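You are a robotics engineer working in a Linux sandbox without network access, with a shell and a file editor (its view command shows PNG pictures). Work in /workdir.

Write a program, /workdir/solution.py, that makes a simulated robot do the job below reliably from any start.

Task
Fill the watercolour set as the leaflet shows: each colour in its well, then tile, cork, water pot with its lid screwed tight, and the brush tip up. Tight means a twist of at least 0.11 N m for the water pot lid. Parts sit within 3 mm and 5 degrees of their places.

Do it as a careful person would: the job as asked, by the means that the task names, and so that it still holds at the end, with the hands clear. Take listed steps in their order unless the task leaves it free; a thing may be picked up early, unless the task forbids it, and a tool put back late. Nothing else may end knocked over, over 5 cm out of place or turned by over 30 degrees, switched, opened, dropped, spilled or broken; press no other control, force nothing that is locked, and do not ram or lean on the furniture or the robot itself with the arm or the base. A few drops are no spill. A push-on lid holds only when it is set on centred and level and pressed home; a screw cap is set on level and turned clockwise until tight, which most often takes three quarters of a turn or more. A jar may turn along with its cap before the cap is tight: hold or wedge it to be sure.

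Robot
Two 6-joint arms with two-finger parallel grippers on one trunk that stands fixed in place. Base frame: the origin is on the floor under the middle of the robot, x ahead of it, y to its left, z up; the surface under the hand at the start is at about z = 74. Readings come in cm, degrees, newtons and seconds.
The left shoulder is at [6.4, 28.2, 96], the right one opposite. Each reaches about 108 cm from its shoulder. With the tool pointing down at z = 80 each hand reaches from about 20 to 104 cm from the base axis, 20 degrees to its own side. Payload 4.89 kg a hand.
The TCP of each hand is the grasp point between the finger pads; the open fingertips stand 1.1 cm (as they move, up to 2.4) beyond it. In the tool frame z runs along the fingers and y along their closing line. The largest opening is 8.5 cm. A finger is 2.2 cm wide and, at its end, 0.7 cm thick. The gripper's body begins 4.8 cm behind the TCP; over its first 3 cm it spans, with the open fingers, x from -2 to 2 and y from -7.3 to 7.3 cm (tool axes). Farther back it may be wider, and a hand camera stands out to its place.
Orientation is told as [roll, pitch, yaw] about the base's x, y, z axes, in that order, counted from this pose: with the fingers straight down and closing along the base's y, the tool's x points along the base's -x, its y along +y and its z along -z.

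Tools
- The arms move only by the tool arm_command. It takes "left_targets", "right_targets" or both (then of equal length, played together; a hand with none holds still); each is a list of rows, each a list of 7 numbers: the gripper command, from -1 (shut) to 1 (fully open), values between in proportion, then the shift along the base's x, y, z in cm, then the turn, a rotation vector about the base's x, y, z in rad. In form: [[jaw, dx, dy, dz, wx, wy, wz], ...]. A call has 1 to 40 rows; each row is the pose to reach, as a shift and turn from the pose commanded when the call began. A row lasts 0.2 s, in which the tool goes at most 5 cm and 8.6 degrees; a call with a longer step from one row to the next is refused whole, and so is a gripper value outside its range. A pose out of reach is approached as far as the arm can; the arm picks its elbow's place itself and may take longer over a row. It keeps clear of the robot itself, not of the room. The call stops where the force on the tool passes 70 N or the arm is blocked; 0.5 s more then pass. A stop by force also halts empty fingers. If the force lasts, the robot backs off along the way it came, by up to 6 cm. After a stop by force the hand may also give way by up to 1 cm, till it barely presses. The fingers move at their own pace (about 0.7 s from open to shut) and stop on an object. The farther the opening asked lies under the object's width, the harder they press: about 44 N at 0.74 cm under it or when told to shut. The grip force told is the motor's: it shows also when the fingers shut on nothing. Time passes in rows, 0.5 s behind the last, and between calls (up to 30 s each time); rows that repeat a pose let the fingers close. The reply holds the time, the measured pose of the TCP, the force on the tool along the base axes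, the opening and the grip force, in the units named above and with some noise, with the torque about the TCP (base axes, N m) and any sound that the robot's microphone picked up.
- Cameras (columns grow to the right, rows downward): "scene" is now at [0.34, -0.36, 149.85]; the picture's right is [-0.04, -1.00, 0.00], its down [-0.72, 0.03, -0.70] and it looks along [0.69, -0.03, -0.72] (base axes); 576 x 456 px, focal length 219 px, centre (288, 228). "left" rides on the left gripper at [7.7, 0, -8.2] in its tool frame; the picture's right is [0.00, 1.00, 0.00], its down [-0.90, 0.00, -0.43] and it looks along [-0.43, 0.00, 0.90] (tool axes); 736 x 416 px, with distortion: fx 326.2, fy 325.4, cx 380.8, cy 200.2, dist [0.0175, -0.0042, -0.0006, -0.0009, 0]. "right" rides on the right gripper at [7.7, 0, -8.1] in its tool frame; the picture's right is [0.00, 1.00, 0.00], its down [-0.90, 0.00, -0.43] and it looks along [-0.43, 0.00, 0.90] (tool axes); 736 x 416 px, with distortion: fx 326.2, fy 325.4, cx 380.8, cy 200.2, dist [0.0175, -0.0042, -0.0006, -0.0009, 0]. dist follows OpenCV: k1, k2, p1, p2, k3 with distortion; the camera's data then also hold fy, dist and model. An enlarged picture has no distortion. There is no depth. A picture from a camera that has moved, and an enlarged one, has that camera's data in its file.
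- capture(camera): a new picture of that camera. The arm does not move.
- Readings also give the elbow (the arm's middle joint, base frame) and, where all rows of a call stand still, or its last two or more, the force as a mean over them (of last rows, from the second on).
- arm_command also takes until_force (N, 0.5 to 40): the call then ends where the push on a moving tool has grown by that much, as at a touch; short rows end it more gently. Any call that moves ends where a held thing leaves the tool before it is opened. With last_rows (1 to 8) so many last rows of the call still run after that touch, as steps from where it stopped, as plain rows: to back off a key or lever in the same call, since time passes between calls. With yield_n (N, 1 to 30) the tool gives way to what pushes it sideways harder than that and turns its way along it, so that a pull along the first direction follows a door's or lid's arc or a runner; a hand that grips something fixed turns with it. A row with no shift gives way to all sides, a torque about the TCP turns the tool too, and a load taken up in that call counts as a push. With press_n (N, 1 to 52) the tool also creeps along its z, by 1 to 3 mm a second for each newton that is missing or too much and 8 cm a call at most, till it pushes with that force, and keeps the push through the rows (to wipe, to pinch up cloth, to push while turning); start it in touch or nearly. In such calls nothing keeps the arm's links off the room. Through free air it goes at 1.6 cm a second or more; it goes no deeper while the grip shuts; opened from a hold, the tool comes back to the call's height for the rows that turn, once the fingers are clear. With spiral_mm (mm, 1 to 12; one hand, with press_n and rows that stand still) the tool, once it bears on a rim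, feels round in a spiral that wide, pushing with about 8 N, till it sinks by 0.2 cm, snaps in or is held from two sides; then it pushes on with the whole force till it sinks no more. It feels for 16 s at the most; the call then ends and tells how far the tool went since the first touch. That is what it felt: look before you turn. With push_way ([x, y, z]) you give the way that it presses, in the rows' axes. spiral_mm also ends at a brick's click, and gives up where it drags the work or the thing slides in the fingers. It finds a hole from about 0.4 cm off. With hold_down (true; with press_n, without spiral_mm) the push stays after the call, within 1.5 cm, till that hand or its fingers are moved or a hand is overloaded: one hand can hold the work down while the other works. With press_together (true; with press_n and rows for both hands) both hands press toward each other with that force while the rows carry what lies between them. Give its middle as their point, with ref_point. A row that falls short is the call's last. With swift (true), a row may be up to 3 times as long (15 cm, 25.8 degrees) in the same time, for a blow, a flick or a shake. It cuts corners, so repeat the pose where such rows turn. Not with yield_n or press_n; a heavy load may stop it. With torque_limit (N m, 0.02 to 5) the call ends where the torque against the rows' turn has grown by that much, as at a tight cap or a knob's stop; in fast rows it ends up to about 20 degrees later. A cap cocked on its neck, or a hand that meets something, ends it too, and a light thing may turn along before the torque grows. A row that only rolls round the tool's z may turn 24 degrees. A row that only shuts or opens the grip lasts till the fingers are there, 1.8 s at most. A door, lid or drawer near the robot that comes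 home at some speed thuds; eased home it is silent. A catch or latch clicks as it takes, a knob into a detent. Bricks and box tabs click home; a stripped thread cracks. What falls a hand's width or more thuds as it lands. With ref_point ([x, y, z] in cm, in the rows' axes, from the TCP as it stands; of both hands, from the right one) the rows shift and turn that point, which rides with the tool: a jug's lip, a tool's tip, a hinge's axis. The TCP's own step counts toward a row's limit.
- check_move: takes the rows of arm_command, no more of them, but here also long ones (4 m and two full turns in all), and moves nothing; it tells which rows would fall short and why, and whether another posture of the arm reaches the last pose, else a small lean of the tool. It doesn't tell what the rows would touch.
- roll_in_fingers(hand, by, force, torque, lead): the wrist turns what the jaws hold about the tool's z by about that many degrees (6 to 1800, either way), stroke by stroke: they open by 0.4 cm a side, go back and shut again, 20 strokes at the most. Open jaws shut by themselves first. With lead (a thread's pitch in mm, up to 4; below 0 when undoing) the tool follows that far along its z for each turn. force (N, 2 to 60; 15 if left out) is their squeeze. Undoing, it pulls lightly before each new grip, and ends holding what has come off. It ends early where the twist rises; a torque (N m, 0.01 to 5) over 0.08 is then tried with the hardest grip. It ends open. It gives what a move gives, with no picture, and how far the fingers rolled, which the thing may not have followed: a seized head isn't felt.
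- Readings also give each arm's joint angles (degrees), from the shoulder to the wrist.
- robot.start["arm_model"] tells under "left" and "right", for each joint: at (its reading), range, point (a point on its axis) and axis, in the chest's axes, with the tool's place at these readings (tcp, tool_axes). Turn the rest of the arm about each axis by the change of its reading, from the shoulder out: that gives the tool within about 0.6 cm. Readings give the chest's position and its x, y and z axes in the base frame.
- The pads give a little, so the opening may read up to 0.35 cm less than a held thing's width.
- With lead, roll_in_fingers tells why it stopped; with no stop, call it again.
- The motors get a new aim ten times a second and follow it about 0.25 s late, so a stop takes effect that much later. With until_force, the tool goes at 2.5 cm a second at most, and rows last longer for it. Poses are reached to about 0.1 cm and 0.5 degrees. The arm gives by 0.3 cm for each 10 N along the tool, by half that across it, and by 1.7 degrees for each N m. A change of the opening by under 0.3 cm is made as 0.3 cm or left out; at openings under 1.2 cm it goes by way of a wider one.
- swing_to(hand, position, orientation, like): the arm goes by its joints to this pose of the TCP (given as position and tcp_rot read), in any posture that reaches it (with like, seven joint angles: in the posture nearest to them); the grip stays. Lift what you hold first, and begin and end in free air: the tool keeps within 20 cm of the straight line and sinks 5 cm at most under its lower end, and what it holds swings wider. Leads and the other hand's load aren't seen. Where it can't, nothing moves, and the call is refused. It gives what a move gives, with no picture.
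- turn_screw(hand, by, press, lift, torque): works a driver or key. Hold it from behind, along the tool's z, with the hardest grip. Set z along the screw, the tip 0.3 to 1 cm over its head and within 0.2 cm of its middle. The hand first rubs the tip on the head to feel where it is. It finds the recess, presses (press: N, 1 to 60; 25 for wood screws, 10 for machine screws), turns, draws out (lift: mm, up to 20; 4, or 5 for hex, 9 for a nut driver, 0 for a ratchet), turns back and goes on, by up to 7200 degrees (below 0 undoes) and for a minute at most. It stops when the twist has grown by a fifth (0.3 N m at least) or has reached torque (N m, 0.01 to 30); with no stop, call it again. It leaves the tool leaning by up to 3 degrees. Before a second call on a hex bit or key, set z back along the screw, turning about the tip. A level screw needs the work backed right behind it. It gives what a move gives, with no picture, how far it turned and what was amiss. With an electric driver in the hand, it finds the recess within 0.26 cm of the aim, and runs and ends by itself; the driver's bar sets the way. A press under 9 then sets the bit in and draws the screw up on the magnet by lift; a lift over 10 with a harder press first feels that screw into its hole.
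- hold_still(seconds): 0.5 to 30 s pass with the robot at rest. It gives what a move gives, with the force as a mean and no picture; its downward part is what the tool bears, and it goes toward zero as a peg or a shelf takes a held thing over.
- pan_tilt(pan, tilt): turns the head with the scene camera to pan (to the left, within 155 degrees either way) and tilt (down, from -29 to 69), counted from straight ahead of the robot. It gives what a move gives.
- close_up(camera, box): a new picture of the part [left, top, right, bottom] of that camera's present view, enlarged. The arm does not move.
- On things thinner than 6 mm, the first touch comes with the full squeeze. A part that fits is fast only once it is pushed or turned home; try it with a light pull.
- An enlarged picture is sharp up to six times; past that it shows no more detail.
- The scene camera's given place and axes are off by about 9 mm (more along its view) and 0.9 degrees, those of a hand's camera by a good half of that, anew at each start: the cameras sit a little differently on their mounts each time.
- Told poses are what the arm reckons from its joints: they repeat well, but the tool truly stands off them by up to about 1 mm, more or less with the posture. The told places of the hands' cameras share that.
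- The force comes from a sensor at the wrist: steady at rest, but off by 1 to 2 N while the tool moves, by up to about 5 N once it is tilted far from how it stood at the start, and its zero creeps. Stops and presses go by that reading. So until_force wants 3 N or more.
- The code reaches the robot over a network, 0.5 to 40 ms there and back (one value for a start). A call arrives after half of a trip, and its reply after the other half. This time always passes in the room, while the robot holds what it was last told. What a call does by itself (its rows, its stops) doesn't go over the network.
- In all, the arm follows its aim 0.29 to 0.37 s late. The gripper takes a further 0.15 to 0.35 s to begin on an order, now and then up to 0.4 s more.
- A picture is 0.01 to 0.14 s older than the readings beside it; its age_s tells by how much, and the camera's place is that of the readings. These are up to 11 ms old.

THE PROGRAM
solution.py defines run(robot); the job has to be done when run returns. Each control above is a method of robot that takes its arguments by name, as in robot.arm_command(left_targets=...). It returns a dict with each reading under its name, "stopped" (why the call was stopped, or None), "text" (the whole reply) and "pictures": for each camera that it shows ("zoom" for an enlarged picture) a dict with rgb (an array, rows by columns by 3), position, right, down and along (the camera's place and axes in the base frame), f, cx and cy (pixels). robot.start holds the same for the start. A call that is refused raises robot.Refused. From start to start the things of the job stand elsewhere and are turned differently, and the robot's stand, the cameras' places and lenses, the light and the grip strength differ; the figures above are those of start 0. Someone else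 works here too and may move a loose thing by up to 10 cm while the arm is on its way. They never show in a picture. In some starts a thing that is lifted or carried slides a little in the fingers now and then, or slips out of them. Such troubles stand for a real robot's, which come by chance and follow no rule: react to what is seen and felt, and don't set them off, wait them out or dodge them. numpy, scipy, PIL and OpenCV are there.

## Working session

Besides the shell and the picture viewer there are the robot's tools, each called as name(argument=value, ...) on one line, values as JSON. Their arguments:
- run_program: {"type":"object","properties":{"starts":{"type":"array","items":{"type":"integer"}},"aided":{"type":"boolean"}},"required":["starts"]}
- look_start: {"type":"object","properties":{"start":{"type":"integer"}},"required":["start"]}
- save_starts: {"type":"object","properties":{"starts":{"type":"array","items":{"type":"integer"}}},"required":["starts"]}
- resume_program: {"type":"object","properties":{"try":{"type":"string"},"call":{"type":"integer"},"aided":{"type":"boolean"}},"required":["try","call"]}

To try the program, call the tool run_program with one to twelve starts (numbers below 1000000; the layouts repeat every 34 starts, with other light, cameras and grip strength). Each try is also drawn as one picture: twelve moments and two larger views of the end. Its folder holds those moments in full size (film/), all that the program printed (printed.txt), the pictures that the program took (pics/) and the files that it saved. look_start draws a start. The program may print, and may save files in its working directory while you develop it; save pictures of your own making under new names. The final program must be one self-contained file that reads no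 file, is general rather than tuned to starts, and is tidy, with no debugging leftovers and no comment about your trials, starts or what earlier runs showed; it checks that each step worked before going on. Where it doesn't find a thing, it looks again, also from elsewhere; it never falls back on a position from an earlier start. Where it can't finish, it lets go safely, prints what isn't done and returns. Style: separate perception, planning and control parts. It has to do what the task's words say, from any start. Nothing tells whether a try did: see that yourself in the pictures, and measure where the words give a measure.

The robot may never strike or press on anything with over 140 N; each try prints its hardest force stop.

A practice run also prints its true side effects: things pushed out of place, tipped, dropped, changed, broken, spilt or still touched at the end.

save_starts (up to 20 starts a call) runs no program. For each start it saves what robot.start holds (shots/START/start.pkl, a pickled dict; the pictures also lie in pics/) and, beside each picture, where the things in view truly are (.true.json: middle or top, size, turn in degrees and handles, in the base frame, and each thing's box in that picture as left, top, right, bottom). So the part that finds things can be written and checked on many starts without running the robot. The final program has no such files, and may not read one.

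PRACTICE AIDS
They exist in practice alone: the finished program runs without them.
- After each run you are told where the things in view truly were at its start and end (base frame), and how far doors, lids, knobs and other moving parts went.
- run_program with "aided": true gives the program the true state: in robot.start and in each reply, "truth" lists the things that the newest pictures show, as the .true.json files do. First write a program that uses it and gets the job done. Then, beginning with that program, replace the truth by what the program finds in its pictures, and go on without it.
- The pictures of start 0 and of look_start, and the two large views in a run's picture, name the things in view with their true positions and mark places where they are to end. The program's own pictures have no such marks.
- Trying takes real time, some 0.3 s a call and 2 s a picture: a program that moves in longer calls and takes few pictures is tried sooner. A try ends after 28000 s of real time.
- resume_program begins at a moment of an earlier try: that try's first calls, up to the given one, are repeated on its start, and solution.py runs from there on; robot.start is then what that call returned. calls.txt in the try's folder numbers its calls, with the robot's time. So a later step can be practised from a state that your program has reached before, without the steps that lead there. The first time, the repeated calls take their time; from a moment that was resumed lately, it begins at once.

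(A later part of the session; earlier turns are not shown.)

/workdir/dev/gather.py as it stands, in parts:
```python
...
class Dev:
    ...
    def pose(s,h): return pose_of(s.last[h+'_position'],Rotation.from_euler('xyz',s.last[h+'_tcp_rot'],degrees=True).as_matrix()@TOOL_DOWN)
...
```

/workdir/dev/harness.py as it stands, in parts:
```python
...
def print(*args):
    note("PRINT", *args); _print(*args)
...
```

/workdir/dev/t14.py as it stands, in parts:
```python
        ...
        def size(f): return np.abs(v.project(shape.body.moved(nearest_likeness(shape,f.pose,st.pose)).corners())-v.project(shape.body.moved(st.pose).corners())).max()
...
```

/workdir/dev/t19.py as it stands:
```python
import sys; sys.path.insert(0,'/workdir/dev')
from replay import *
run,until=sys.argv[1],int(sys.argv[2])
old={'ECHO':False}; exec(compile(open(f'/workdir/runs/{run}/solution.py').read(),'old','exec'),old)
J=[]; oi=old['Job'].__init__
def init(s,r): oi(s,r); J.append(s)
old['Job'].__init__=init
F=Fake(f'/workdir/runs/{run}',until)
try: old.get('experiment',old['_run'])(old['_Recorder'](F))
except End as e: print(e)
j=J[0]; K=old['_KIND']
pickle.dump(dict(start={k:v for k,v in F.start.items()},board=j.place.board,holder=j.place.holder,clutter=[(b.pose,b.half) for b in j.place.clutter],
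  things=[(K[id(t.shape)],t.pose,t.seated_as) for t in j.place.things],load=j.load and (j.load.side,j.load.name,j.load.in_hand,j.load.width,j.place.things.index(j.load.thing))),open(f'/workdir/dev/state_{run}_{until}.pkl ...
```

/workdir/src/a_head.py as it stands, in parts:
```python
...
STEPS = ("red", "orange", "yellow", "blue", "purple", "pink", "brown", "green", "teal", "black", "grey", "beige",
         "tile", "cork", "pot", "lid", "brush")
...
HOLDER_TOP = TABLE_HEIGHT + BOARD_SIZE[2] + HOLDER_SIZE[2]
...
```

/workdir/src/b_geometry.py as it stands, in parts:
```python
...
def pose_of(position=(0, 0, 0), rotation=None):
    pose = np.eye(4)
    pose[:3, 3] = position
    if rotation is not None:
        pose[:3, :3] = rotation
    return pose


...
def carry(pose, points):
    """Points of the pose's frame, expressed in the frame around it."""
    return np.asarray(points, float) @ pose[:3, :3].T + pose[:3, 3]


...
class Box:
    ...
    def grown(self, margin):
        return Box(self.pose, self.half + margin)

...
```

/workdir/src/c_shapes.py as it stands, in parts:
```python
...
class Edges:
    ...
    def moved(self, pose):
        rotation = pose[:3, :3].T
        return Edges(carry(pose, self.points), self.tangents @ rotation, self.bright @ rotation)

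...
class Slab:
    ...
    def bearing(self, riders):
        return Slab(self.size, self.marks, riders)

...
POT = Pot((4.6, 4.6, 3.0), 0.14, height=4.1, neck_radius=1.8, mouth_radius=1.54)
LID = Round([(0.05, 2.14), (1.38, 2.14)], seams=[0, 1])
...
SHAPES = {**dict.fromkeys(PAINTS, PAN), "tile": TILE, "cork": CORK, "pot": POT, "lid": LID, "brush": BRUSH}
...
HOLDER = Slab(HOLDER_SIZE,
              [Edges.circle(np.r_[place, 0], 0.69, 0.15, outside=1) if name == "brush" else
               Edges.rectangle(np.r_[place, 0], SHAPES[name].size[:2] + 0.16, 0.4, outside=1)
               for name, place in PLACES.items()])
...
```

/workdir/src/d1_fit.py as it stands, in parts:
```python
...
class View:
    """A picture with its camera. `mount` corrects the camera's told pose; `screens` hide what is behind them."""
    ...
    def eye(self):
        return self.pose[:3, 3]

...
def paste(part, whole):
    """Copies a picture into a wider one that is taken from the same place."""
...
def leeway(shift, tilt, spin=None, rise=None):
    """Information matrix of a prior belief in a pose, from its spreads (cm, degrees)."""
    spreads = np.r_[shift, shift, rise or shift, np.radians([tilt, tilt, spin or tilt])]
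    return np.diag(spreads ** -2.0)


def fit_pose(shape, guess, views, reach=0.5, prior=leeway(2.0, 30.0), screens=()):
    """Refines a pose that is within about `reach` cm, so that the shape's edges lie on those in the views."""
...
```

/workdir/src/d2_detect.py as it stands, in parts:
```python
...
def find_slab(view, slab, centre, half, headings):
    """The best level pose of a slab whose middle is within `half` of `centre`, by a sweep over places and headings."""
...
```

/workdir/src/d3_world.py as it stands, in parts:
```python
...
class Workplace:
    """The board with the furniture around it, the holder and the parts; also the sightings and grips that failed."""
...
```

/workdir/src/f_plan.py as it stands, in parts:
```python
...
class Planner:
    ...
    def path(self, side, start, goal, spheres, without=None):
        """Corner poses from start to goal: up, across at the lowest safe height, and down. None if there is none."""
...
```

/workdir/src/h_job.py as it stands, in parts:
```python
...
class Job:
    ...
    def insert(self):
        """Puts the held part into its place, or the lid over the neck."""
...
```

View /workdir/pics/m.png

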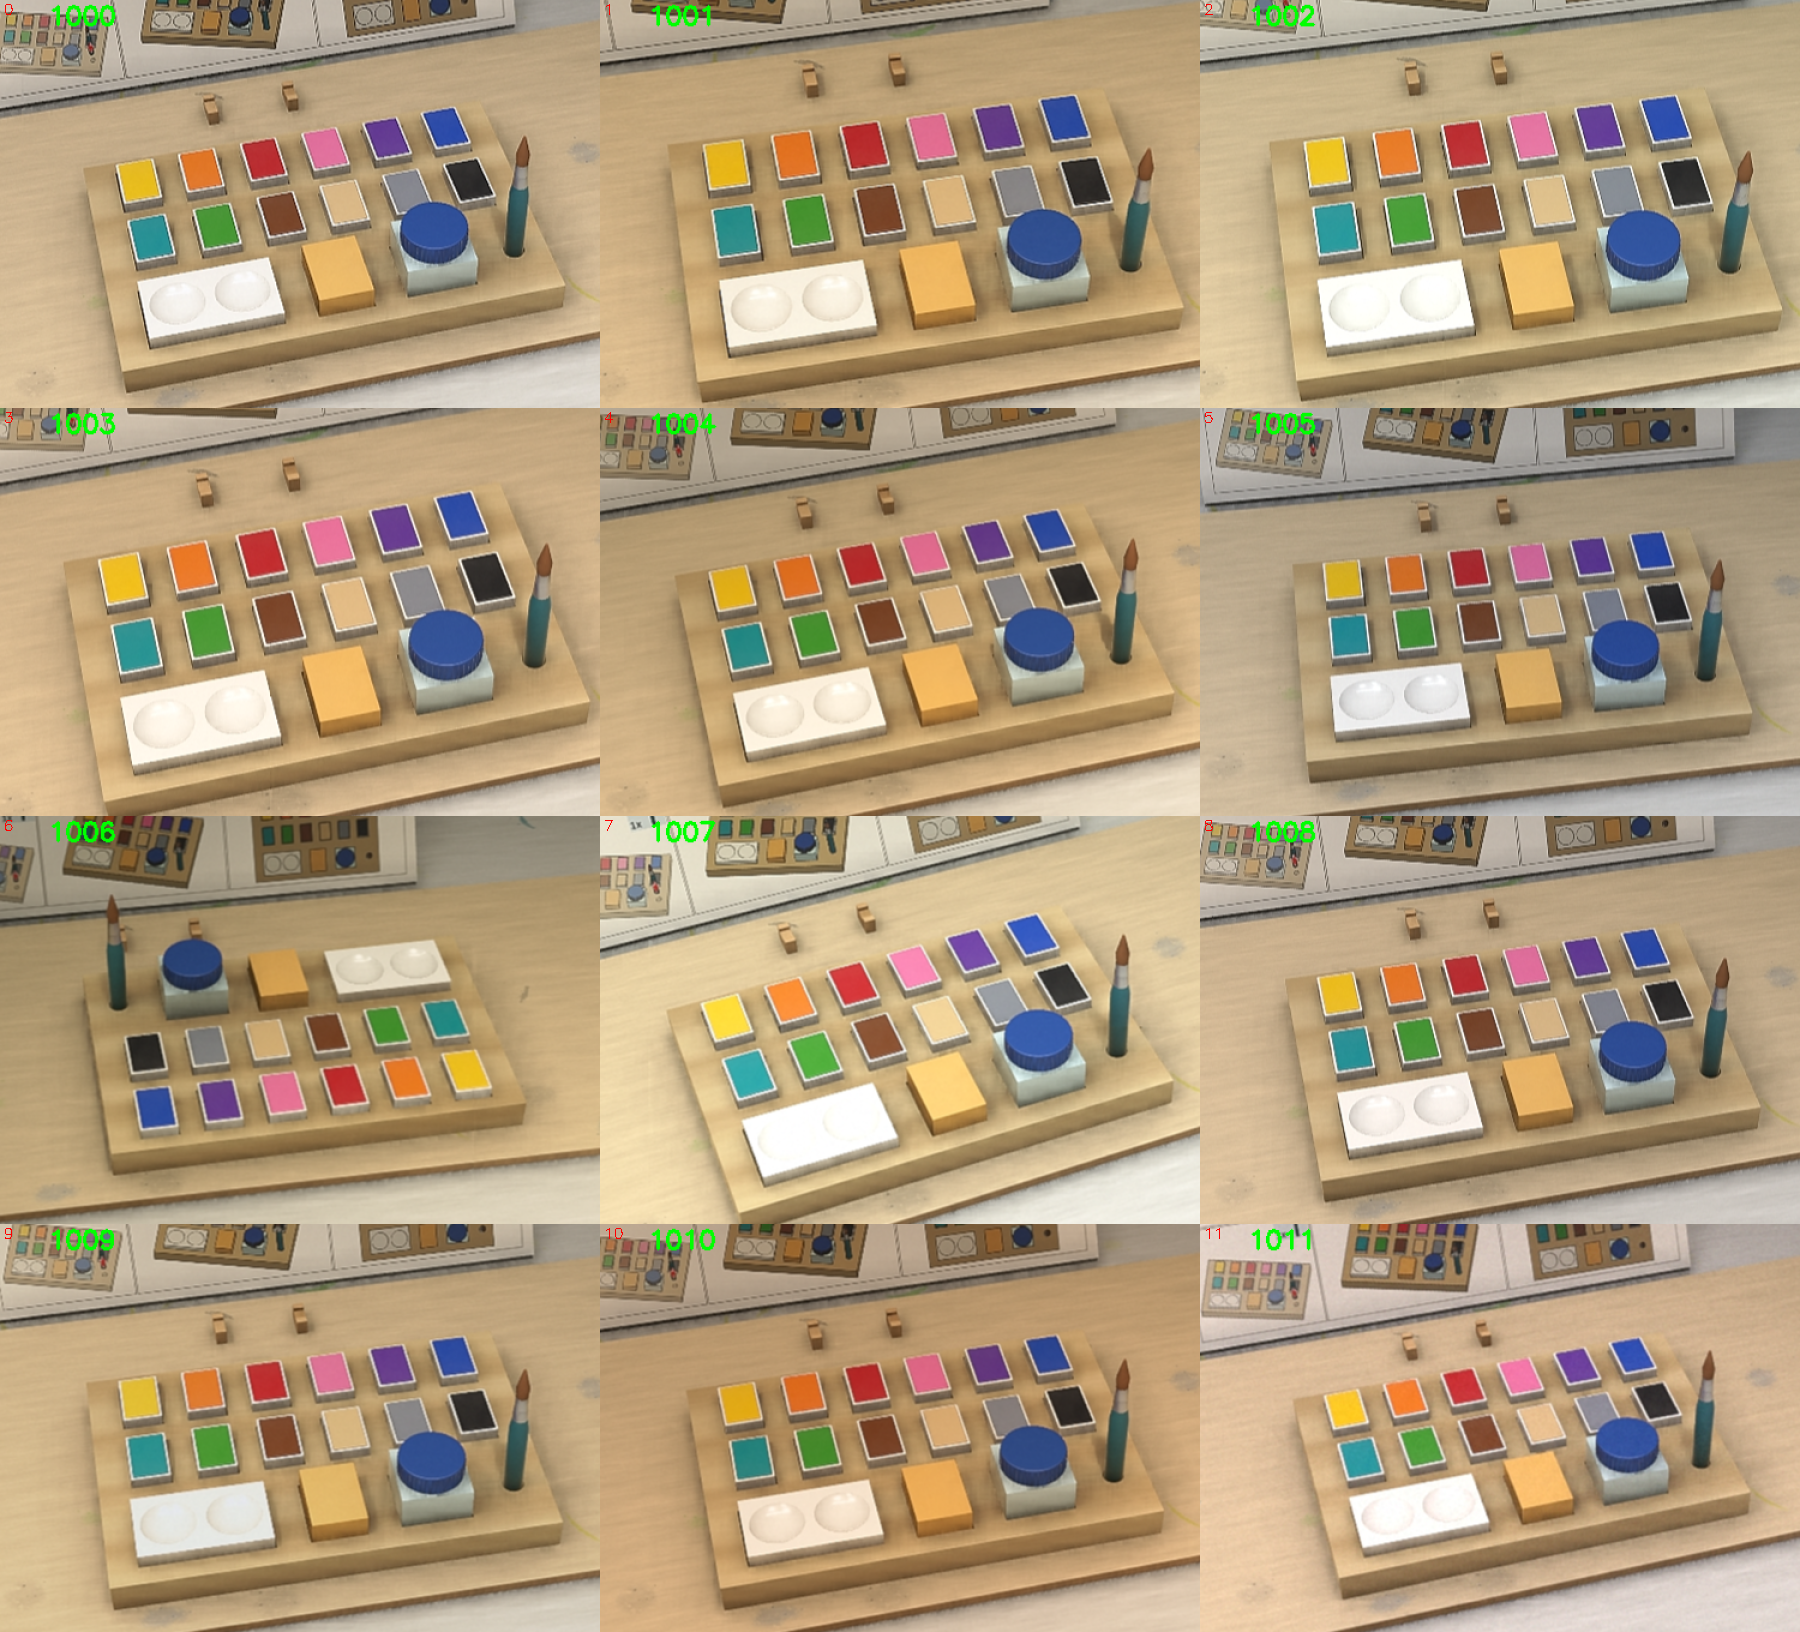

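```bash
cd /workdir; cat > dev/lidh.py <<'EOF'
"lid height over the pot's shoulder, from the last overview, relative to the filled holder in the same picture"
import sys,glob,json,cv2,numpy as np
sys.path.insert(0,'/workdir/dev')
from lib2 import *
for run in sys.argv[1:]:
  out=[]
  for d in sorted(glob.glob(f'/workdir/runs/{run}_*')):
    fs=sorted(glob.glob(d+'/pics/*.png'),key=lambda f:int(f.split('/')[-1].split('_')[0]))
    i=max(k for k,f in enumerate(fs) if f.endswith('_scene.png'))
    def load(f):
        j=json.load(open(f[:-4]+'.json')); j['rgb']=cv2.imread(f)[...,::-1].copy(); return j
    s=load(fs[i]); parts=[load(f) for f in fs[i+1:]]; k=parts[0]['f']/s['f']
    whole=dict(s,f=s['f']*k,cx=s['cx']*k,cy=s['cy']*k,rgb=np.zeros((int(456*k),int(576*k),3),np.uint8))
    for p in parts: paste(p,whole)
    v=View(whole,'scene',np.eye(4))
    w=Workplace(np.eye(4),np.eye(4)); slab=HOLDER.bearing([(SHAPES[n],w.seat(n)) for n in STEPS if n not in('lid','brush')])
    h=max((fit_pose(slab,find_slab(v,slab,np.array([70,-15,HOLDER_TOP+dz]),(16,14),[-3,0,3,177,180,183]).pose,[v],.15,leeway(2,3)) for dz in(0,2,-2)),key=lambda f:f.support)
    seat=h.pose@w.seat('lid')
    pot=fit_pose(POT,h.pose@w.seat('pot'),[v],.15,leeway(.1,.1,spin=1,rise=.005),[b.moved(seat).grown(.15) for b in LID.boxes]).pose
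    seat=pose_of(carry(pot,Z*POT.size[2]),seat[:3,:3])
    f=fit_pose(LID,seat,[v],.3,leeway(.005,.1,rise=1.0))
    out.append(f"{d.split('start')[-1]}:{10*(f.pose-seat)[2,3]:+.1f}mm({f.support:.2f})")
  print(run,*out)
EOF
python3 dev/lidh.py 022 023
```

```text
022 122:+0.3mm(0.98) 136:+0.3mm(0.95) 137:+0.3mm(0.96) 138:+0.4mm(0.96) 139:+0.7mm(0.98) 140:+0.3mm(0.96) 144:+0.2mm(0.98) 145:+0.5mm(0.99)
023 1000:+0.5mm(0.98) 1001:+0.4mm(0.99) 1002:+0.5mm(0.96) 1003:+0.5mm(0.98) 1004:+0.1mm(0.96) 1005:+0.2mm(0.95) 1006:+0.3mm(0.96) 1007:+0.4mm(0.96) 1008:+0.5mm(0.99) 1009:+0.5mm(0.99) 1010:+0.5mm(0.95) 1011:+0.4mm(0.95)
```

run_program(starts=[1012,1013,1014,1015,1016,1017,1018,1019,1020,1021,1022])

```text
start 1012: the program ran to its end; ended at 854 s after 397 calls; force stops 0; side effects: none; picture: runs/024_start1012/film.png
truly, at the start (base frame, cm): pan holder middle [79.6, -7.0, 76.0], turned -90.0 degrees; yellow paint pan middle [61.4, -41.6, 74.8], turned 48.0 degrees; orange paint pan middle [81.3, 30.0, 75.7], turned 29.0 degrees; red paint pan middle [87.1, -42.0, 75.7], turned -123.0 degrees; pink paint pan middle [60.5, -0.8, 74.8], turned -173.0 degrees; purple paint pan middle [72.5, -41.9, 75.7], turned 121.0 degrees; blue paint pan middle [57.8, 21.9, 74.8], turned -28.0 degrees; teal paint pan middle [89.9, 14.8, 75.7], turned 2.0 degrees; green paint pan middle [66.0, -32.9, 75.3], turned 119.0 degrees; brown paint pan middle [92.8, 32.5, 75.7], turned 94.0 degrees; beige paint pan middle [97.1, -42.7, 75.7], turned 16.0 degrees; grey paint pan middle [93.7, -20.3, 75.7], turned -103.0 degrees; black paint pan middle [74.4, 32.1, 75.7], turned -81.0 degrees; mixing tile middle [82.6, 20.7, 75.7], turned 78.0 degrees; cork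 dabbing block middle [94.0, 4.2, 76.0], turned 48.0 degrees; square water pot middle [94.6, -33.0, 76.9], turned 166.0 degrees
truly, at the end (base frame, cm): pan holder middle [79.5, -7.0, 76.0], turned -90.0 degrees; yellow paint pan middle [86.0, 4.0, 77.2], turned 90.0 degrees; orange paint pan middle [86.0, -0.4, 77.2], turned 90.0 degrees; red paint pan middle [86.0, -4.8, 77.2], turned -91.0 degrees; pink paint pan middle [85.9, -9.2, 77.2], turned 90.0 degrees; purple paint pan middle [85.9, -13.6, 77.2], turned 90.0 degrees; blue paint pan middle [85.9, -18.0, 77.2], turned -90.0 degrees; teal paint pan middle [80.4, 4.0, 77.2], turned 90.0 degrees; green paint pan middle [80.3, -0.4, 77.2], turned 89.0 degrees; brown paint pan middle [80.3, -4.8, 77.2], turned 90.0 degrees; beige paint pan middle [80.3, -9.2, 77.2], turned 90.0 degrees; grey paint pan middle [80.3, -13.5, 77.2], turned -90.0 degrees; black paint pan middle [80.3, -18.0, 77.2], turned -90.0 degrees; mixing tile middle [73.9, 1.3, 77.2], turned -90.0 degrees; cork dabbing block middle [73.9, -7.2, 77.5], turned 90.0 degrees; square water pot middle [73.9, -13.5, 78.4], turned 179.0 degrees
pot: the part isn't where it was measured; looking again
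brush: the part doesn't go into its place; looking again
The set is filled.

start 1013: the program ran to its end; ended at 686 s after 374 calls; force stops 0; side effects: none; picture: runs/024_start1013/film.png
truly, at the start (base frame, cm): pan holder middle [69.6, -12.0, 76.0], turned -90.0 degrees; yellow paint pan middle [56.3, -26.3, 75.3], turned -53.0 degrees; orange paint pan middle [70.3, 30.0, 75.3], turned 23.0 degrees; red paint pan middle [89.5, -38.5, 75.4], turned 129.0 degrees; pink paint pan middle [48.0, 7.7, 74.8], turned 71.0 degrees; purple paint pan middle [48.8, -34.9, 74.8], turned 32.0 degrees; blue paint pan middle [67.7, 19.6, 75.7], turned 6.0 degrees; teal paint pan middle [77.3, 9.6, 75.7], turned -76.0 degrees; green paint pan middle [56.1, -48.3, 75.3], turned 159.0 degrees; brown paint pan middle [75.7, 21.5, 75.7], turned -125.0 degrees; beige paint pan middle [83.0, -54.5, 74.8], turned 46.0 degrees; grey paint pan middle [84.7, -24.7, 75.7], turned -145.0 degrees; black paint pan middle [65.6, 13.1, 75.7], turned 28.0 degrees; mixing tile middle [85.9, 23.0, 75.7], turned -86.0 degrees; cork dabbing block middle [85.0, 5.5, 76.0], turned -101.0 degrees; square water pot middle [73.8, -34.8, 76.9], turned -172.0 degrees
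truly, at the end (base frame, cm): pan holder middle [69.7, -12.0, 76.0], turned -90.0 degrees; yellow paint pan middle [76.1, -1.0, 77.2], turned -90.0 degrees; orange paint pan middle [76.1, -5.4, 77.2], turned 90.0 degrees; red paint pan middle [76.1, -9.7, 77.2], turned 90.0 degrees; pink paint pan middle [76.2, -14.2, 77.2], turned 90.0 degrees; purple paint pan middle [76.1, -18.6, 77.2], turned 91.0 degrees; blue paint pan middle [76.1, -23.0, 77.2], turned -90.0 degrees; teal paint pan middle [70.5, -1.0, 77.2], turned -90.0 degrees; green paint pan middle [70.5, -5.4, 77.2], turned -90.0 degrees; brown paint pan middle [70.5, -9.8, 77.2], turned -90.0 degrees; beige paint pan middle [70.5, -14.2, 77.2], turned 90.0 degrees; grey paint pan middle [70.5, -18.6, 77.2], turned -90.0 degrees; black paint pan middle [70.5, -23.0, 77.2], turned -90.0 degrees; mixing tile middle [64.1, -3.8, 77.2], turned -90.0 degrees; cork dabbing block middle [64.1, -12.3, 77.5], turned -90.0 degrees; square water pot middle [64.1, -18.6, 78.4], turned 179.0 degrees
green: the hand didn't arrive (stopped in row 7 (right hand): the held thing left the tool; the commanded pose is now the measured one); looking again
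pot: the part isn't where it was measured; looking again
The set is filled.

start 1014: the program ran to its end; ended at 694 s after 344 calls; force stops 0; side effects: none; picture: runs/024_start1014/film.png
truly, at the start (base frame, cm): pan holder middle [79.6, -12.0, 76.0], turned -90.0 degrees; yellow paint pan middle [61.9, -44.4, 74.8], turned -51.0 degrees; orange paint pan middle [86.6, 24.1, 75.7], turned -17.0 degrees; red paint pan middle [96.9, -44.7, 75.7], turned -124.0 degrees; pink paint pan middle [66.4, -6.7, 75.2], turned 174.0 degrees; purple paint pan middle [62.8, -28.8, 74.8], turned 147.0 degrees; blue paint pan middle [73.6, 29.3, 75.4], turned 156.0 degrees; teal paint pan middle [80.6, 8.0, 75.7], turned -94.0 degrees; green paint pan middle [61.4, -34.9, 74.8], turned -62.0 degrees; brown paint pan middle [81.5, 15.3, 75.7], turned 7.0 degrees; beige paint pan middle [71.8, -54.5, 74.8], turned -7.0 degrees; grey paint pan middle [94.6, -21.2, 75.7], turned -87.0 degrees; black paint pan middle [69.7, 20.8, 75.7], turned -51.0 degrees; mixing tile middle [97.0, 23.3, 75.7], turned 21.0 degrees; cork dabbing block middle [89.8, 10.7, 76.0], turned -62.0 degrees; square water pot middle [84.6, -54.9, 76.0], turned 175.0 degrees
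truly, at the end (base frame, cm): pan holder middle [79.6, -12.0, 76.0], turned -90.0 degrees; yellow paint pan middle [86.1, -1.0, 77.2], turned -90.0 degrees; orange paint pan middle [86.1, -5.4, 77.2], turned -90.0 degrees; red paint pan middle [86.1, -9.8, 77.2], turned -90.0 degrees; pink paint pan middle [86.0, -14.2, 77.2], turned -90.0 degrees; purple paint pan middle [86.1, -18.6, 77.2], turned 91.0 degrees; blue paint pan middle [86.1, -23.0, 77.2], turned 89.0 degrees; teal paint pan middle [80.5, -1.0, 77.2], turned -90.0 degrees; green paint pan middle [80.5, -5.4, 77.2], turned -90.0 degrees; brown paint pan middle [80.4, -9.8, 77.2], turned 91.0 degrees; beige paint pan middle [80.5, -14.2, 77.2], turned 90.0 degrees; grey paint pan middle [80.5, -18.6, 77.2], turned -90.0 degrees; black paint pan middle [80.5, -23.0, 77.2], turned -90.0 degrees; mixing tile middle [74.0, -3.8, 77.2], turned -90.0 degrees; cork dabbing block middle [74.0, -12.2, 77.5], turned -90.0 degrees; square water pot middle [74.1, -18.6, 78.4], turned 179.0 degrees
The set is filled.

start 1015: the program ran to its end; ended at 675 s after 390 calls; force stops 0; side effects: none; picture: runs/024_start1015/film.png
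truly, at the start (base frame, cm): pan holder middle [59.6, -12.0, 76.0], turned -90.0 degrees; yellow paint pan middle [52.2, -31.0, 75.7], turned 95.0 degrees; orange paint pan middle [54.6, 30.8, 74.8], turned 173.0 degrees; red paint pan middle [55.1, -53.2, 75.4], turned 146.0 degrees; pink paint pan middle [37.3, 2.9, 74.8], turned -100.0 degrees; purple paint pan middle [36.2, -27.3, 74.8], turned 6.0 degrees; blue paint pan middle [46.3, 26.1, 75.2], turned 176.0 degrees; teal paint pan middle [65.7, 6.9, 75.7], turned -48.0 degrees; green paint pan middle [49.4, -48.5, 75.7], turned 17.0 degrees; brown paint pan middle [62.1, 17.5, 75.7], turned 129.0 degrees; beige paint pan middle [66.8, -38.3, 75.7], turned -125.0 degrees; grey paint pan middle [76.5, -30.4, 75.7], turned 142.0 degrees; black paint pan middle [55.8, 17.5, 75.7], turned 165.0 degrees; mixing tile middle [74.8, 17.7, 75.7], turned 7.0 degrees; cork dabbing block middle [75.7, 6.0, 76.0], turned -51.0 degrees; square water pot middle [76.0, -49.7, 76.9], turned 65.0 degrees
truly, at the end (base frame, cm): pan holder middle [59.7, -12.0, 76.0], turned -90.0 degrees; yellow paint pan middle [66.1, -1.0, 77.2], turned 90.0 degrees; orange paint pan middle [66.0, -5.4, 77.2], turned 90.0 degrees; red paint pan middle [66.1, -9.8, 77.2], turned -90.0 degrees; pink paint pan middle [66.0, -14.2, 77.2], turned -90.0 degrees; purple paint pan middle [66.1, -18.6, 77.2], turned 90.0 degrees; blue paint pan middle [66.1, -23.0, 77.2], turned -90.0 degrees; teal paint pan middle [60.4, -1.0, 77.2], turned -90.0 degrees; green paint pan middle [60.5, -5.4, 77.2], turned 90.0 degrees; brown paint pan middle [60.5, -9.8, 77.2], turned 90.0 degrees; beige paint pan middle [60.5, -14.2, 77.2], turned -90.0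 degrees; grey paint pan middle [60.4, -18.6, 77.2], turned 90.0 degrees; black paint pan middle [60.4, -23.0, 77.2], turned 90.0 degrees; mixing tile middle [54.1, -3.8, 77.2], turned -90.0 degrees; cork dabbing block middle [54.0, -12.2, 77.5], turned -90.0 degrees; square water pot middle [54.1, -18.6, 78.4], turned 89.0 degrees
tile: the hand didn't arrive (stopped in row 4 (left hand): the held thing left the tool; the commanded pose is now the measured one); looking again
tile: the hand didn't arrive (stopped in row 9 (left hand): the held thing left the tool; the commanded pose is now the measured one); looking again
The set is filled.

start 1016: the program ran to its end; ended at 696 s after 356 calls; force stops 0; side effects: none; picture: runs/024_start1016/film.png
truly, at the start (base frame, cm): pan holder middle [79.6, -7.0, 76.0], turned -90.0 degrees; yellow paint pan middle [73.7, -43.6, 75.7], turned -68.0 degrees; orange paint pan middle [99.7, 17.2, 75.2], turned -1.0 degrees; red paint pan middle [88.8, -32.8, 75.7], turned -149.0 degrees; pink paint pan middle [76.5, 13.0, 75.7], turned 107.0 degrees; purple paint pan middle [57.4, -24.1, 74.8], turned -9.0 degrees; blue paint pan middle [70.0, 26.4, 75.7], turned -104.0 degrees; teal paint pan middle [85.0, 11.5, 75.7], turned 138.0 degrees; green paint pan middle [66.1, -38.7, 74.8], turned 6.0 degrees; brown paint pan middle [89.4, 33.6, 75.5], turned 45.0 degrees; beige paint pan middle [87.2, -46.0, 75.7], turned -172.0 degrees; grey paint pan middle [94.2, -26.4, 75.7], turned -11.0 degrees; black paint pan middle [77.9, 22.3, 75.7], turned 104.0 degrees; mixing tile middle [95.9, 27.7, 75.7], turned -86.0 degrees; cork dabbing block middle [93.9, -19.3, 76.0], turned 157.0 degrees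; square water pot middle [98.3, -35.9, 76.9], turned 14.0 degrees
truly, at the end (base frame, cm): pan holder middle [79.6, -6.9, 76.0], turned -90.0 degrees; yellow paint pan middle [86.1, 4.0, 77.2], turned -90.0 degrees; orange paint pan middle [86.0, -0.4, 77.2], turned -90.0 degrees; red paint pan middle [86.1, -4.8, 77.2], turned -90.0 degrees; pink paint pan middle [86.1, -9.1, 77.2], turned 90.0 degrees; purple paint pan middle [86.0, -13.6, 77.2], turned -89.0 degrees; blue paint pan middle [86.0, -17.9, 77.2], turned -90.0 degrees; teal paint pan middle [80.4, 4.1, 77.2], turned 90.0 degrees; green paint pan middle [80.4, -0.3, 77.2], turned 90.0 degrees; brown paint pan middle [80.5, -4.8, 77.2], turned 90.0 degrees; beige paint pan middle [80.5, -9.2, 77.2], turned -90.0 degrees; grey paint pan middle [80.5, -13.6, 77.2], turned -90.0 degrees; black paint pan middle [80.4, -18.0, 77.2], turned 90.0 degrees; mixing tile middle [74.0, 1.3, 77.2], turned -90.0 degrees; cork dabbing block middle [74.0, -7.2, 77.5], turned 90.0 degrees; square water pot middle [74.1, -13.5, 78.4], turned 0.0 degrees
brush: the part doesn't sit in its place; looking again
The set is filled.

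start 1017: the program ran to its end; ended at 638 s after 331 calls; force stops 0; side effects: none; picture: runs/024_start1017/film.png
truly, at the start (base frame, cm): pan holder middle [74.6, -12.0, 76.0], turned -90.0 degrees; yellow paint pan middle [64.7, -37.0, 75.7], turned 128.0 degrees; orange paint pan middle [92.1, 19.1, 75.7], turned 124.0 degrees; red paint pan middle [84.6, -49.9, 75.7], turned -27.0 degrees; pink paint pan middle [51.7, 0.9, 74.8], turned 6.0 degrees; purple paint pan middle [51.5, -33.0, 74.8], turned 16.0 degrees; blue paint pan middle [69.3, 24.0, 75.7], turned 179.0 degrees; teal paint pan middle [88.1, -2.5, 75.7], turned -38.0 degrees; green paint pan middle [56.6, -26.4, 74.8], turned -115.0 degrees; brown paint pan middle [74.8, 19.3, 75.7], turned 19.0 degrees; beige paint pan middle [73.8, -54.7, 74.8], turned -9.0 degrees; grey paint pan middle [90.6, -25.7, 75.7], turned -179.0 degrees; black paint pan middle [64.5, 13.0, 75.7], turned -25.0 degrees; mixing tile middle [82.5, 23.1, 75.7], turned 88.0 degrees; cork dabbing block middle [86.7, 10.8, 76.0], turned 91.0 degrees; square water pot middle [94.7, -44.9, 76.7], turned 117.0 degrees
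truly, at the end (base frame, cm): pan holder middle [74.6, -12.0, 76.0], turned -90.0 degrees; yellow paint pan middle [81.1, -0.9, 77.2], turned 90.0 degrees; orange paint pan middle [81.0, -5.4, 77.2], turned 90.0 degrees; red paint pan middle [81.0, -9.8, 77.2], turned -90.0 degrees; pink paint pan middle [81.0, -14.1, 77.2], turned -90.0 degrees; purple paint pan middle [81.0, -18.5, 77.2], turned 90.0 degrees; blue paint pan middle [81.0, -23.0, 77.2], turned 90.0 degrees; teal paint pan middle [75.4, -1.0, 77.2], turned -90.0 degrees; green paint pan middle [75.4, -5.4, 77.2], turned -90.0 degrees; brown paint pan middle [75.4, -9.8, 77.2], turned 90.0 degrees; beige paint pan middle [75.4, -14.1, 77.2], turned 90.0 degrees; grey paint pan middle [75.4, -18.5, 77.2], turned 90.0 degrees; black paint pan middle [75.4, -22.9, 77.2], turned -90.0 degrees; mixing tile middle [69.1, -3.8, 77.2], turned 90.0 degrees; cork dabbing block middle [69.0, -12.2, 77.5], turned 90.0 degrees; square water pot middle [69.0, -18.5, 78.4], turned 89.0 degrees
The set is filled.

start 1018: the program ran to its end; ended at 722 s after 373 calls; force stops 0; side effects: none; picture: runs/024_start1018/film.png
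truly, at the start (base frame, cm): pan holder middle [79.6, -12.0, 76.0], turned -90.0 degrees; yellow paint pan middle [70.3, -37.0, 75.7], turned -57.0 degrees; orange paint pan middle [81.3, 26.3, 75.7], turned -155.0 degrees; red paint pan middle [88.9, -46.5, 75.7], turned 131.0 degrees; pink paint pan middle [65.0, -1.6, 74.8], turned 129.0 degrees; purple paint pan middle [58.1, -25.7, 74.8], turned -107.0 degrees; blue paint pan middle [75.5, 21.8, 75.7], turned -55.0 degrees; teal paint pan middle [80.6, 8.0, 75.7], turned -94.0 degrees; green paint pan middle [52.1, -34.2, 74.8], turned 106.0 degrees; brown paint pan middle [81.9, 19.0, 75.7], turned -172.0 degrees; beige paint pan middle [86.3, -40.1, 75.7], turned 71.0 degrees; grey paint pan middle [93.2, -26.2, 75.7], turned 65.0 degrees; black paint pan middle [72.0, 29.3, 75.2], turned 93.0 degrees; mixing tile middle [93.6, 23.5, 75.7], turned -64.0 degrees; cork dabbing block middle [93.8, 10.1, 76.0], turned -173.0 degrees; square water pot middle [76.0, -54.8, 76.0], turned 85.0 degrees
truly, at the end (base frame, cm): pan holder middle [79.6, -12.0, 76.0], turned -90.0 degrees; yellow paint pan middle [86.1, -1.1, 77.2], turned -90.0 degrees; orange paint pan middle [86.1, -5.5, 77.2], turned -90.0 degrees; red paint pan middle [86.1, -9.8, 77.2], turned 90.0 degrees; pink paint pan middle [86.1, -14.2, 77.2], turned 90.0 degrees; purple paint pan middle [86.1, -18.6, 77.2], turned -90.0 degrees; blue paint pan middle [86.1, -23.0, 77.2], turned -89.0 degrees; teal paint pan middle [80.5, -1.0, 77.2], turned -90.0 degrees; green paint pan middle [80.5, -5.4, 77.2], turned 90.0 degrees; brown paint pan middle [80.5, -9.8, 77.2], turned -90.0 degrees; beige paint pan middle [80.4, -14.2, 77.2], turned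 90.0 degrees; grey paint pan middle [80.4, -18.6, 77.2], turned 90.0 degrees; black paint pan middle [80.5, -23.0, 77.2], turned 90.0 degrees; mixing tile middle [74.0, -3.8, 77.2], turned -90.0 degrees; cork dabbing block middle [74.0, -12.3, 77.5], turned 90.0 degrees; square water pot middle [74.0, -18.6, 78.4], turned 89.0 degrees
brown: the part isn't where it was measured; looking again
The set is filled.

start 1019: the program ran to its end; ended at 677 s after 379 calls; force stops 0; side effects: none; picture: runs/024_start1019/film.png
truly, at the start (base frame, cm): pan holder middle [69.6, -17.0, 76.0], turned -90.0 degrees; yellow paint pan middle [64.3, -48.2, 75.7], turned 167.0 degrees; orange paint pan middle [87.7, 8.6, 75.7], turned 5.0 degrees; red paint pan middle [74.1, -59.5, 74.8], turned -7.0 degrees; pink paint pan middle [51.6, -1.8, 74.8], turned -73.0 degrees; purple paint pan middle [60.4, -37.7, 75.7], turned 176.0 degrees; blue paint pan middle [65.4, 15.7, 75.7], turned -166.0 degrees; teal paint pan middle [75.4, 1.6, 75.7], turned -162.0 degrees; green paint pan middle [56.4, -51.8, 75.3], turned -165.0 degrees; brown paint pan middle [73.6, 21.7, 75.7], turned 105.0 degrees; beige paint pan middle [74.4, -50.3, 75.7], turned -23.0 degrees; grey paint pan middle [85.9, -32.3, 75.7], turned 141.0 degrees; black paint pan middle [67.4, 22.3, 75.7], turned 97.0 degrees; mixing tile middle [73.7, 11.2, 75.7], turned -98.0 degrees; cork dabbing block middle [82.0, 4.8, 76.0], turned -93.0 degrees; square water pot middle [89.5, -52.6, 76.8], turned 70.0 degrees
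truly, at the end (base frame, cm): pan holder middle [69.6, -17.0, 76.0], turned -90.0 degrees; yellow paint pan middle [76.0, -6.0, 77.2], turned -90.0 degrees; orange paint pan middle [76.0, -10.4, 77.2], turned -90.0 degrees; red paint pan middle [76.1, -14.8, 77.2], turned 90.0 degrees; pink paint pan middle [76.0, -19.2, 77.2], turned -89.0 degrees; purple paint pan middle [76.1, -23.5, 77.2], turned -89.0 degrees; blue paint pan middle [76.0, -27.9, 77.2], turned 90.0 degrees; teal paint pan middle [70.5, -6.0, 77.2], turned 90.0 degrees; green paint pan middle [70.4, -10.4, 77.2], turned -90.0 degrees; brown paint pan middle [70.5, -14.8, 77.2], turned 90.0 degrees; beige paint pan middle [70.5, -19.2, 77.2], turned -90.0 degrees; grey paint pan middle [70.4, -23.5, 77.2], turned 90.0 degrees; black paint pan middle [70.5, -27.9, 77.2], turned 90.0 degrees; mixing tile middle [64.0, -8.8, 77.2], turned -90.0 degrees; cork dabbing block middle [64.1, -17.2, 77.5], turned -90.0 degrees; square water pot middle [64.0, -23.6, 78.4], turned 89.0 degrees
cork: the part isn't where it was measured; looking again
pot: the hand didn't arrive (stopped in row 13 (right hand): the held thing left the tool; the commanded pose is now the measured one); looking again
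The set is filled.

start 1020: the program ran to its end; ended at 674 s after 332 calls; force stops 0; side effects: none; picture: runs/024_start1020/film.png
truly, at the start (base frame, cm): pan holder middle [79.6, -7.0, 76.0], turned -90.0 degrees; yellow paint pan middle [62.3, -22.1, 74.8], turned -135.0 degrees; orange paint pan middle [70.2, 35.3, 74.8], turned 50.0 degrees; red paint pan middle [66.8, -48.8, 74.8], turned 32.0 degrees; pink paint pan middle [56.4, 3.0, 74.8], turned -101.0 degrees; purple paint pan middle [67.7, -41.3, 75.7], turned 174.0 degrees; blue paint pan middle [66.1, 18.1, 75.3], turned 124.0 degrees; teal paint pan middle [81.9, 13.5, 75.7], turned -82.0 degrees; green paint pan middle [74.8, -39.8, 75.7], turned -178.0 degrees; brown paint pan middle [80.9, 35.3, 74.8], turned -126.0 degrees; beige paint pan middle [87.3, -47.7, 75.5], turned -53.0 degrees; grey paint pan middle [92.7, -18.5, 75.7], turned 75.0 degrees; black paint pan middle [78.7, 27.1, 75.7], turned 4.0 degrees; mixing tile middle [91.8, 26.0, 75.7], turned -112.0 degrees; cork dabbing block middle [91.7, 14.6, 76.0], turned 14.0 degrees; square water pot middle [82.8, -33.2, 76.9], turned -160.0 degrees
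truly, at the end (base frame, cm): pan holder middle [79.3, -7.2, 76.0], turned -91.0 degrees; yellow paint pan middle [85.9, 3.7, 77.2], turned -91.0 degrees; orange paint pan middle [85.8, -0.6, 77.2], turned 89.0 degrees; red paint pan middle [85.8, -5.0, 77.2], turned 89.0 degrees; pink paint pan middle [85.7, -9.4, 77.2], turned -91.0 degrees; purple paint pan middle [85.6, -13.8, 77.2], turned -91.0 degrees; blue paint pan middle [85.5, -18.2, 77.2], turned 89.0 degrees; teal paint pan middle [80.3, 3.9, 77.2], turned -91.0 degrees; green paint pan middle [80.2, -0.5, 77.2], turned -91.0 degrees; brown paint pan middle [80.1, -5.0, 77.2], turned -91.0 degrees; beige paint pan middle [80.1, -9.4, 77.2], turned -91.0 degrees; grey paint pan middle [80.0, -13.7, 77.2], turned 89.0 degrees; black paint pan middle [79.9, -18.1, 77.2], turned 89.0 degrees; mixing tile middle [73.9, 1.1, 77.2], turned 89.0 degrees; cork dabbing block middle [73.7, -7.2, 77.5], turned 89.0 degrees; square water pot middle [73.6, -13.7, 78.4], turned 178.0 degrees
The set is filled.

start 1021: the program ran to its end; ended at 673 s after 348 calls; force stops 0; side effects: none; picture: runs/024_start1021/film.png
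truly, at the start (base frame, cm): pan holder middle [79.6, -12.0, 76.0], turned -90.0 degrees; yellow paint pan middle [59.3, -23.6, 74.8], turned 144.0 degrees; orange paint pan middle [83.3, 22.2, 75.7], turned -116.0 degrees; red paint pan middle [82.7, -44.0, 75.7], turned -128.0 degrees; pink paint pan middle [66.1, -14.2, 75.3], turned 21.0 degrees; purple paint pan middle [59.8, -37.0, 74.8], turned 145.0 degrees; blue paint pan middle [72.8, 27.1, 75.7], turned -87.0 degrees; teal paint pan middle [94.2, 1.1, 75.7], turned 95.0 degrees; green paint pan middle [61.1, -30.7, 74.8], turned -91.0 degrees; brown paint pan middle [83.2, 30.5, 74.8], turned -127.0 degrees; grey paint pan middle [85.4, -30.4, 75.7], turned 8.0 degrees; black paint pan middle [72.6, 13.2, 75.7], turned 114.0 degrees; mixing tile middle [96.9, 21.5, 75.7], turned -110.0 degrees; cork dabbing block middle [89.2, 8.4, 76.0], turned 175.0 degrees; square water pot middle [84.2, -53.9, 76.5], turned -92.0 degrees; pocket brush middle [94.9, -12.7, 76.4], turned 0.0 degrees
truly, at the end (base frame, cm): pan holder middle [79.7, -12.1, 76.0], turned -90.0 degrees; yellow paint pan middle [86.0, -1.1, 77.2], turned 90.0 degrees; orange paint pan middle [86.1, -5.5, 77.2], turned -90.0 degrees; red paint pan middle [86.1, -9.9, 77.2], turned -90.0 degrees; pink paint pan middle [86.1, -14.3, 77.2], turned 90.0 degrees; purple paint pan middle [86.1, -18.7, 77.2], turned 90.0 degrees; blue paint pan middle [86.2, -23.0, 77.2], turned -90.0 degrees; teal paint pan middle [80.5, -1.1, 77.2], turned 90.0 degrees; green paint pan middle [80.5, -5.5, 77.2], turned -90.0 degrees; brown paint pan middle [80.5, -9.9, 77.2], turned -90.0 degrees; beige paint pan middle [80.5, -14.3, 77.2], turned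 -90.0 degrees; grey paint pan middle [80.5, -18.7, 77.2], turned 90.0 degrees; black paint pan middle [80.5, -23.1, 77.2], turned 90.0 degrees; mixing tile middle [74.0, -3.9, 77.2], turned 90.0 degrees; cork dabbing block middle [74.1, -12.3, 77.5], turned 90.0 degrees; square water pot middle [74.1, -18.7, 78.4], turned -91.0 degrees
The set is filled.

start 1022: the program ran to its end; ended at 688 s after 354 calls; force stops 0; side effects: none; picture: runs/024_start1022/film.png
truly, at the start (base frame, cm): pan holder middle [74.6, -17.0, 76.0], turned -90.0 degrees; yellow paint pan middle [61.5, -30.8, 75.3], turned -8.0 degrees; orange paint pan middle [86.0, 7.3, 75.7], turned -113.0 degrees; red paint pan middle [92.8, -52.0, 75.7], turned 73.0 degrees; pink paint pan middle [61.8, 7.0, 75.4], turned -78.0 degrees; purple paint pan middle [64.0, -44.8, 75.7], turned 46.0 degrees; blue paint pan middle [61.3, 14.0, 75.3], turned -98.0 degrees; teal paint pan middle [81.3, 1.4, 75.7], turned 15.0 degrees; green paint pan middle [51.2, -38.8, 74.8], turned 130.0 degrees; brown paint pan middle [94.9, 8.7, 75.2], turned -175.0 degrees; beige paint pan middle [85.8, -59.3, 74.8], turned -72.0 degrees; grey paint pan middle [88.7, -35.6, 75.7], turned -132.0 degrees; black paint pan middle [72.4, 24.3, 75.3], turned 57.0 degrees; mixing tile middle [89.7, 16.7, 75.7], turned 173.0 degrees; cork dabbing block middle [89.9, -5.8, 76.0], turned 48.0 degrees; square water pot middle [76.9, -59.3, 76.6], turned -32.0 degrees
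truly, at the end (base frame, cm): pan holder middle [74.7, -17.0, 76.0], turned -90.0 degrees; yellow paint pan middle [81.1, -6.0, 77.2], turned 90.0 degrees; orange paint pan middle [81.1, -10.4, 77.2], turned -90.0 degrees; red paint pan middle [81.1, -14.9, 77.2], turned 90.0 degrees; pink paint pan middle [81.0, -19.2, 77.2], turned -90.0 degrees; purple paint pan middle [81.1, -23.6, 77.2], turned 90.0 degrees; blue paint pan middle [81.1, -28.0, 77.2], turned -90.0 degrees; teal paint pan middle [75.5, -6.1, 77.2], turned -90.0 degrees; green paint pan middle [75.5, -10.4, 77.2], turned 90.0 degrees; brown paint pan middle [75.5, -14.8, 77.2], turned 90.0 degrees; beige paint pan middle [75.5, -19.2, 77.2], turned -90.0 degrees; grey paint pan middle [75.4, -23.6, 77.2], turned -90.0 degrees; black paint pan middle [75.5, -28.0, 77.2], turned -90.0 degrees; mixing tile middle [69.1, -8.9, 77.2], turned 90.0 degrees; cork dabbing block middle [69.1, -17.2, 77.5], turned 90.0 degrees; square water pot middle [69.1, -23.6, 78.4], turned -1.0 degrees
The set is filled.
```

```bash
cd /workdir; python3 dev/ends.py 024; python3 dev/lidh.py 024
```

```text
024 1012:+0.6mm(0.98) 1013:+0.4mm(0.99) 1014:+0.3mm(0.96) 1015:+0.2mm(0.99) 1016:+0.9mm(0.96) 1017:-0.2mm(0.94) 1018:+0.5mm(0.98) 1019:+0.3mm(0.98) 1020:+0.7mm(0.99) 1021:+0.6mm(0.98) 1022:+0.3mm(0.96)
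```

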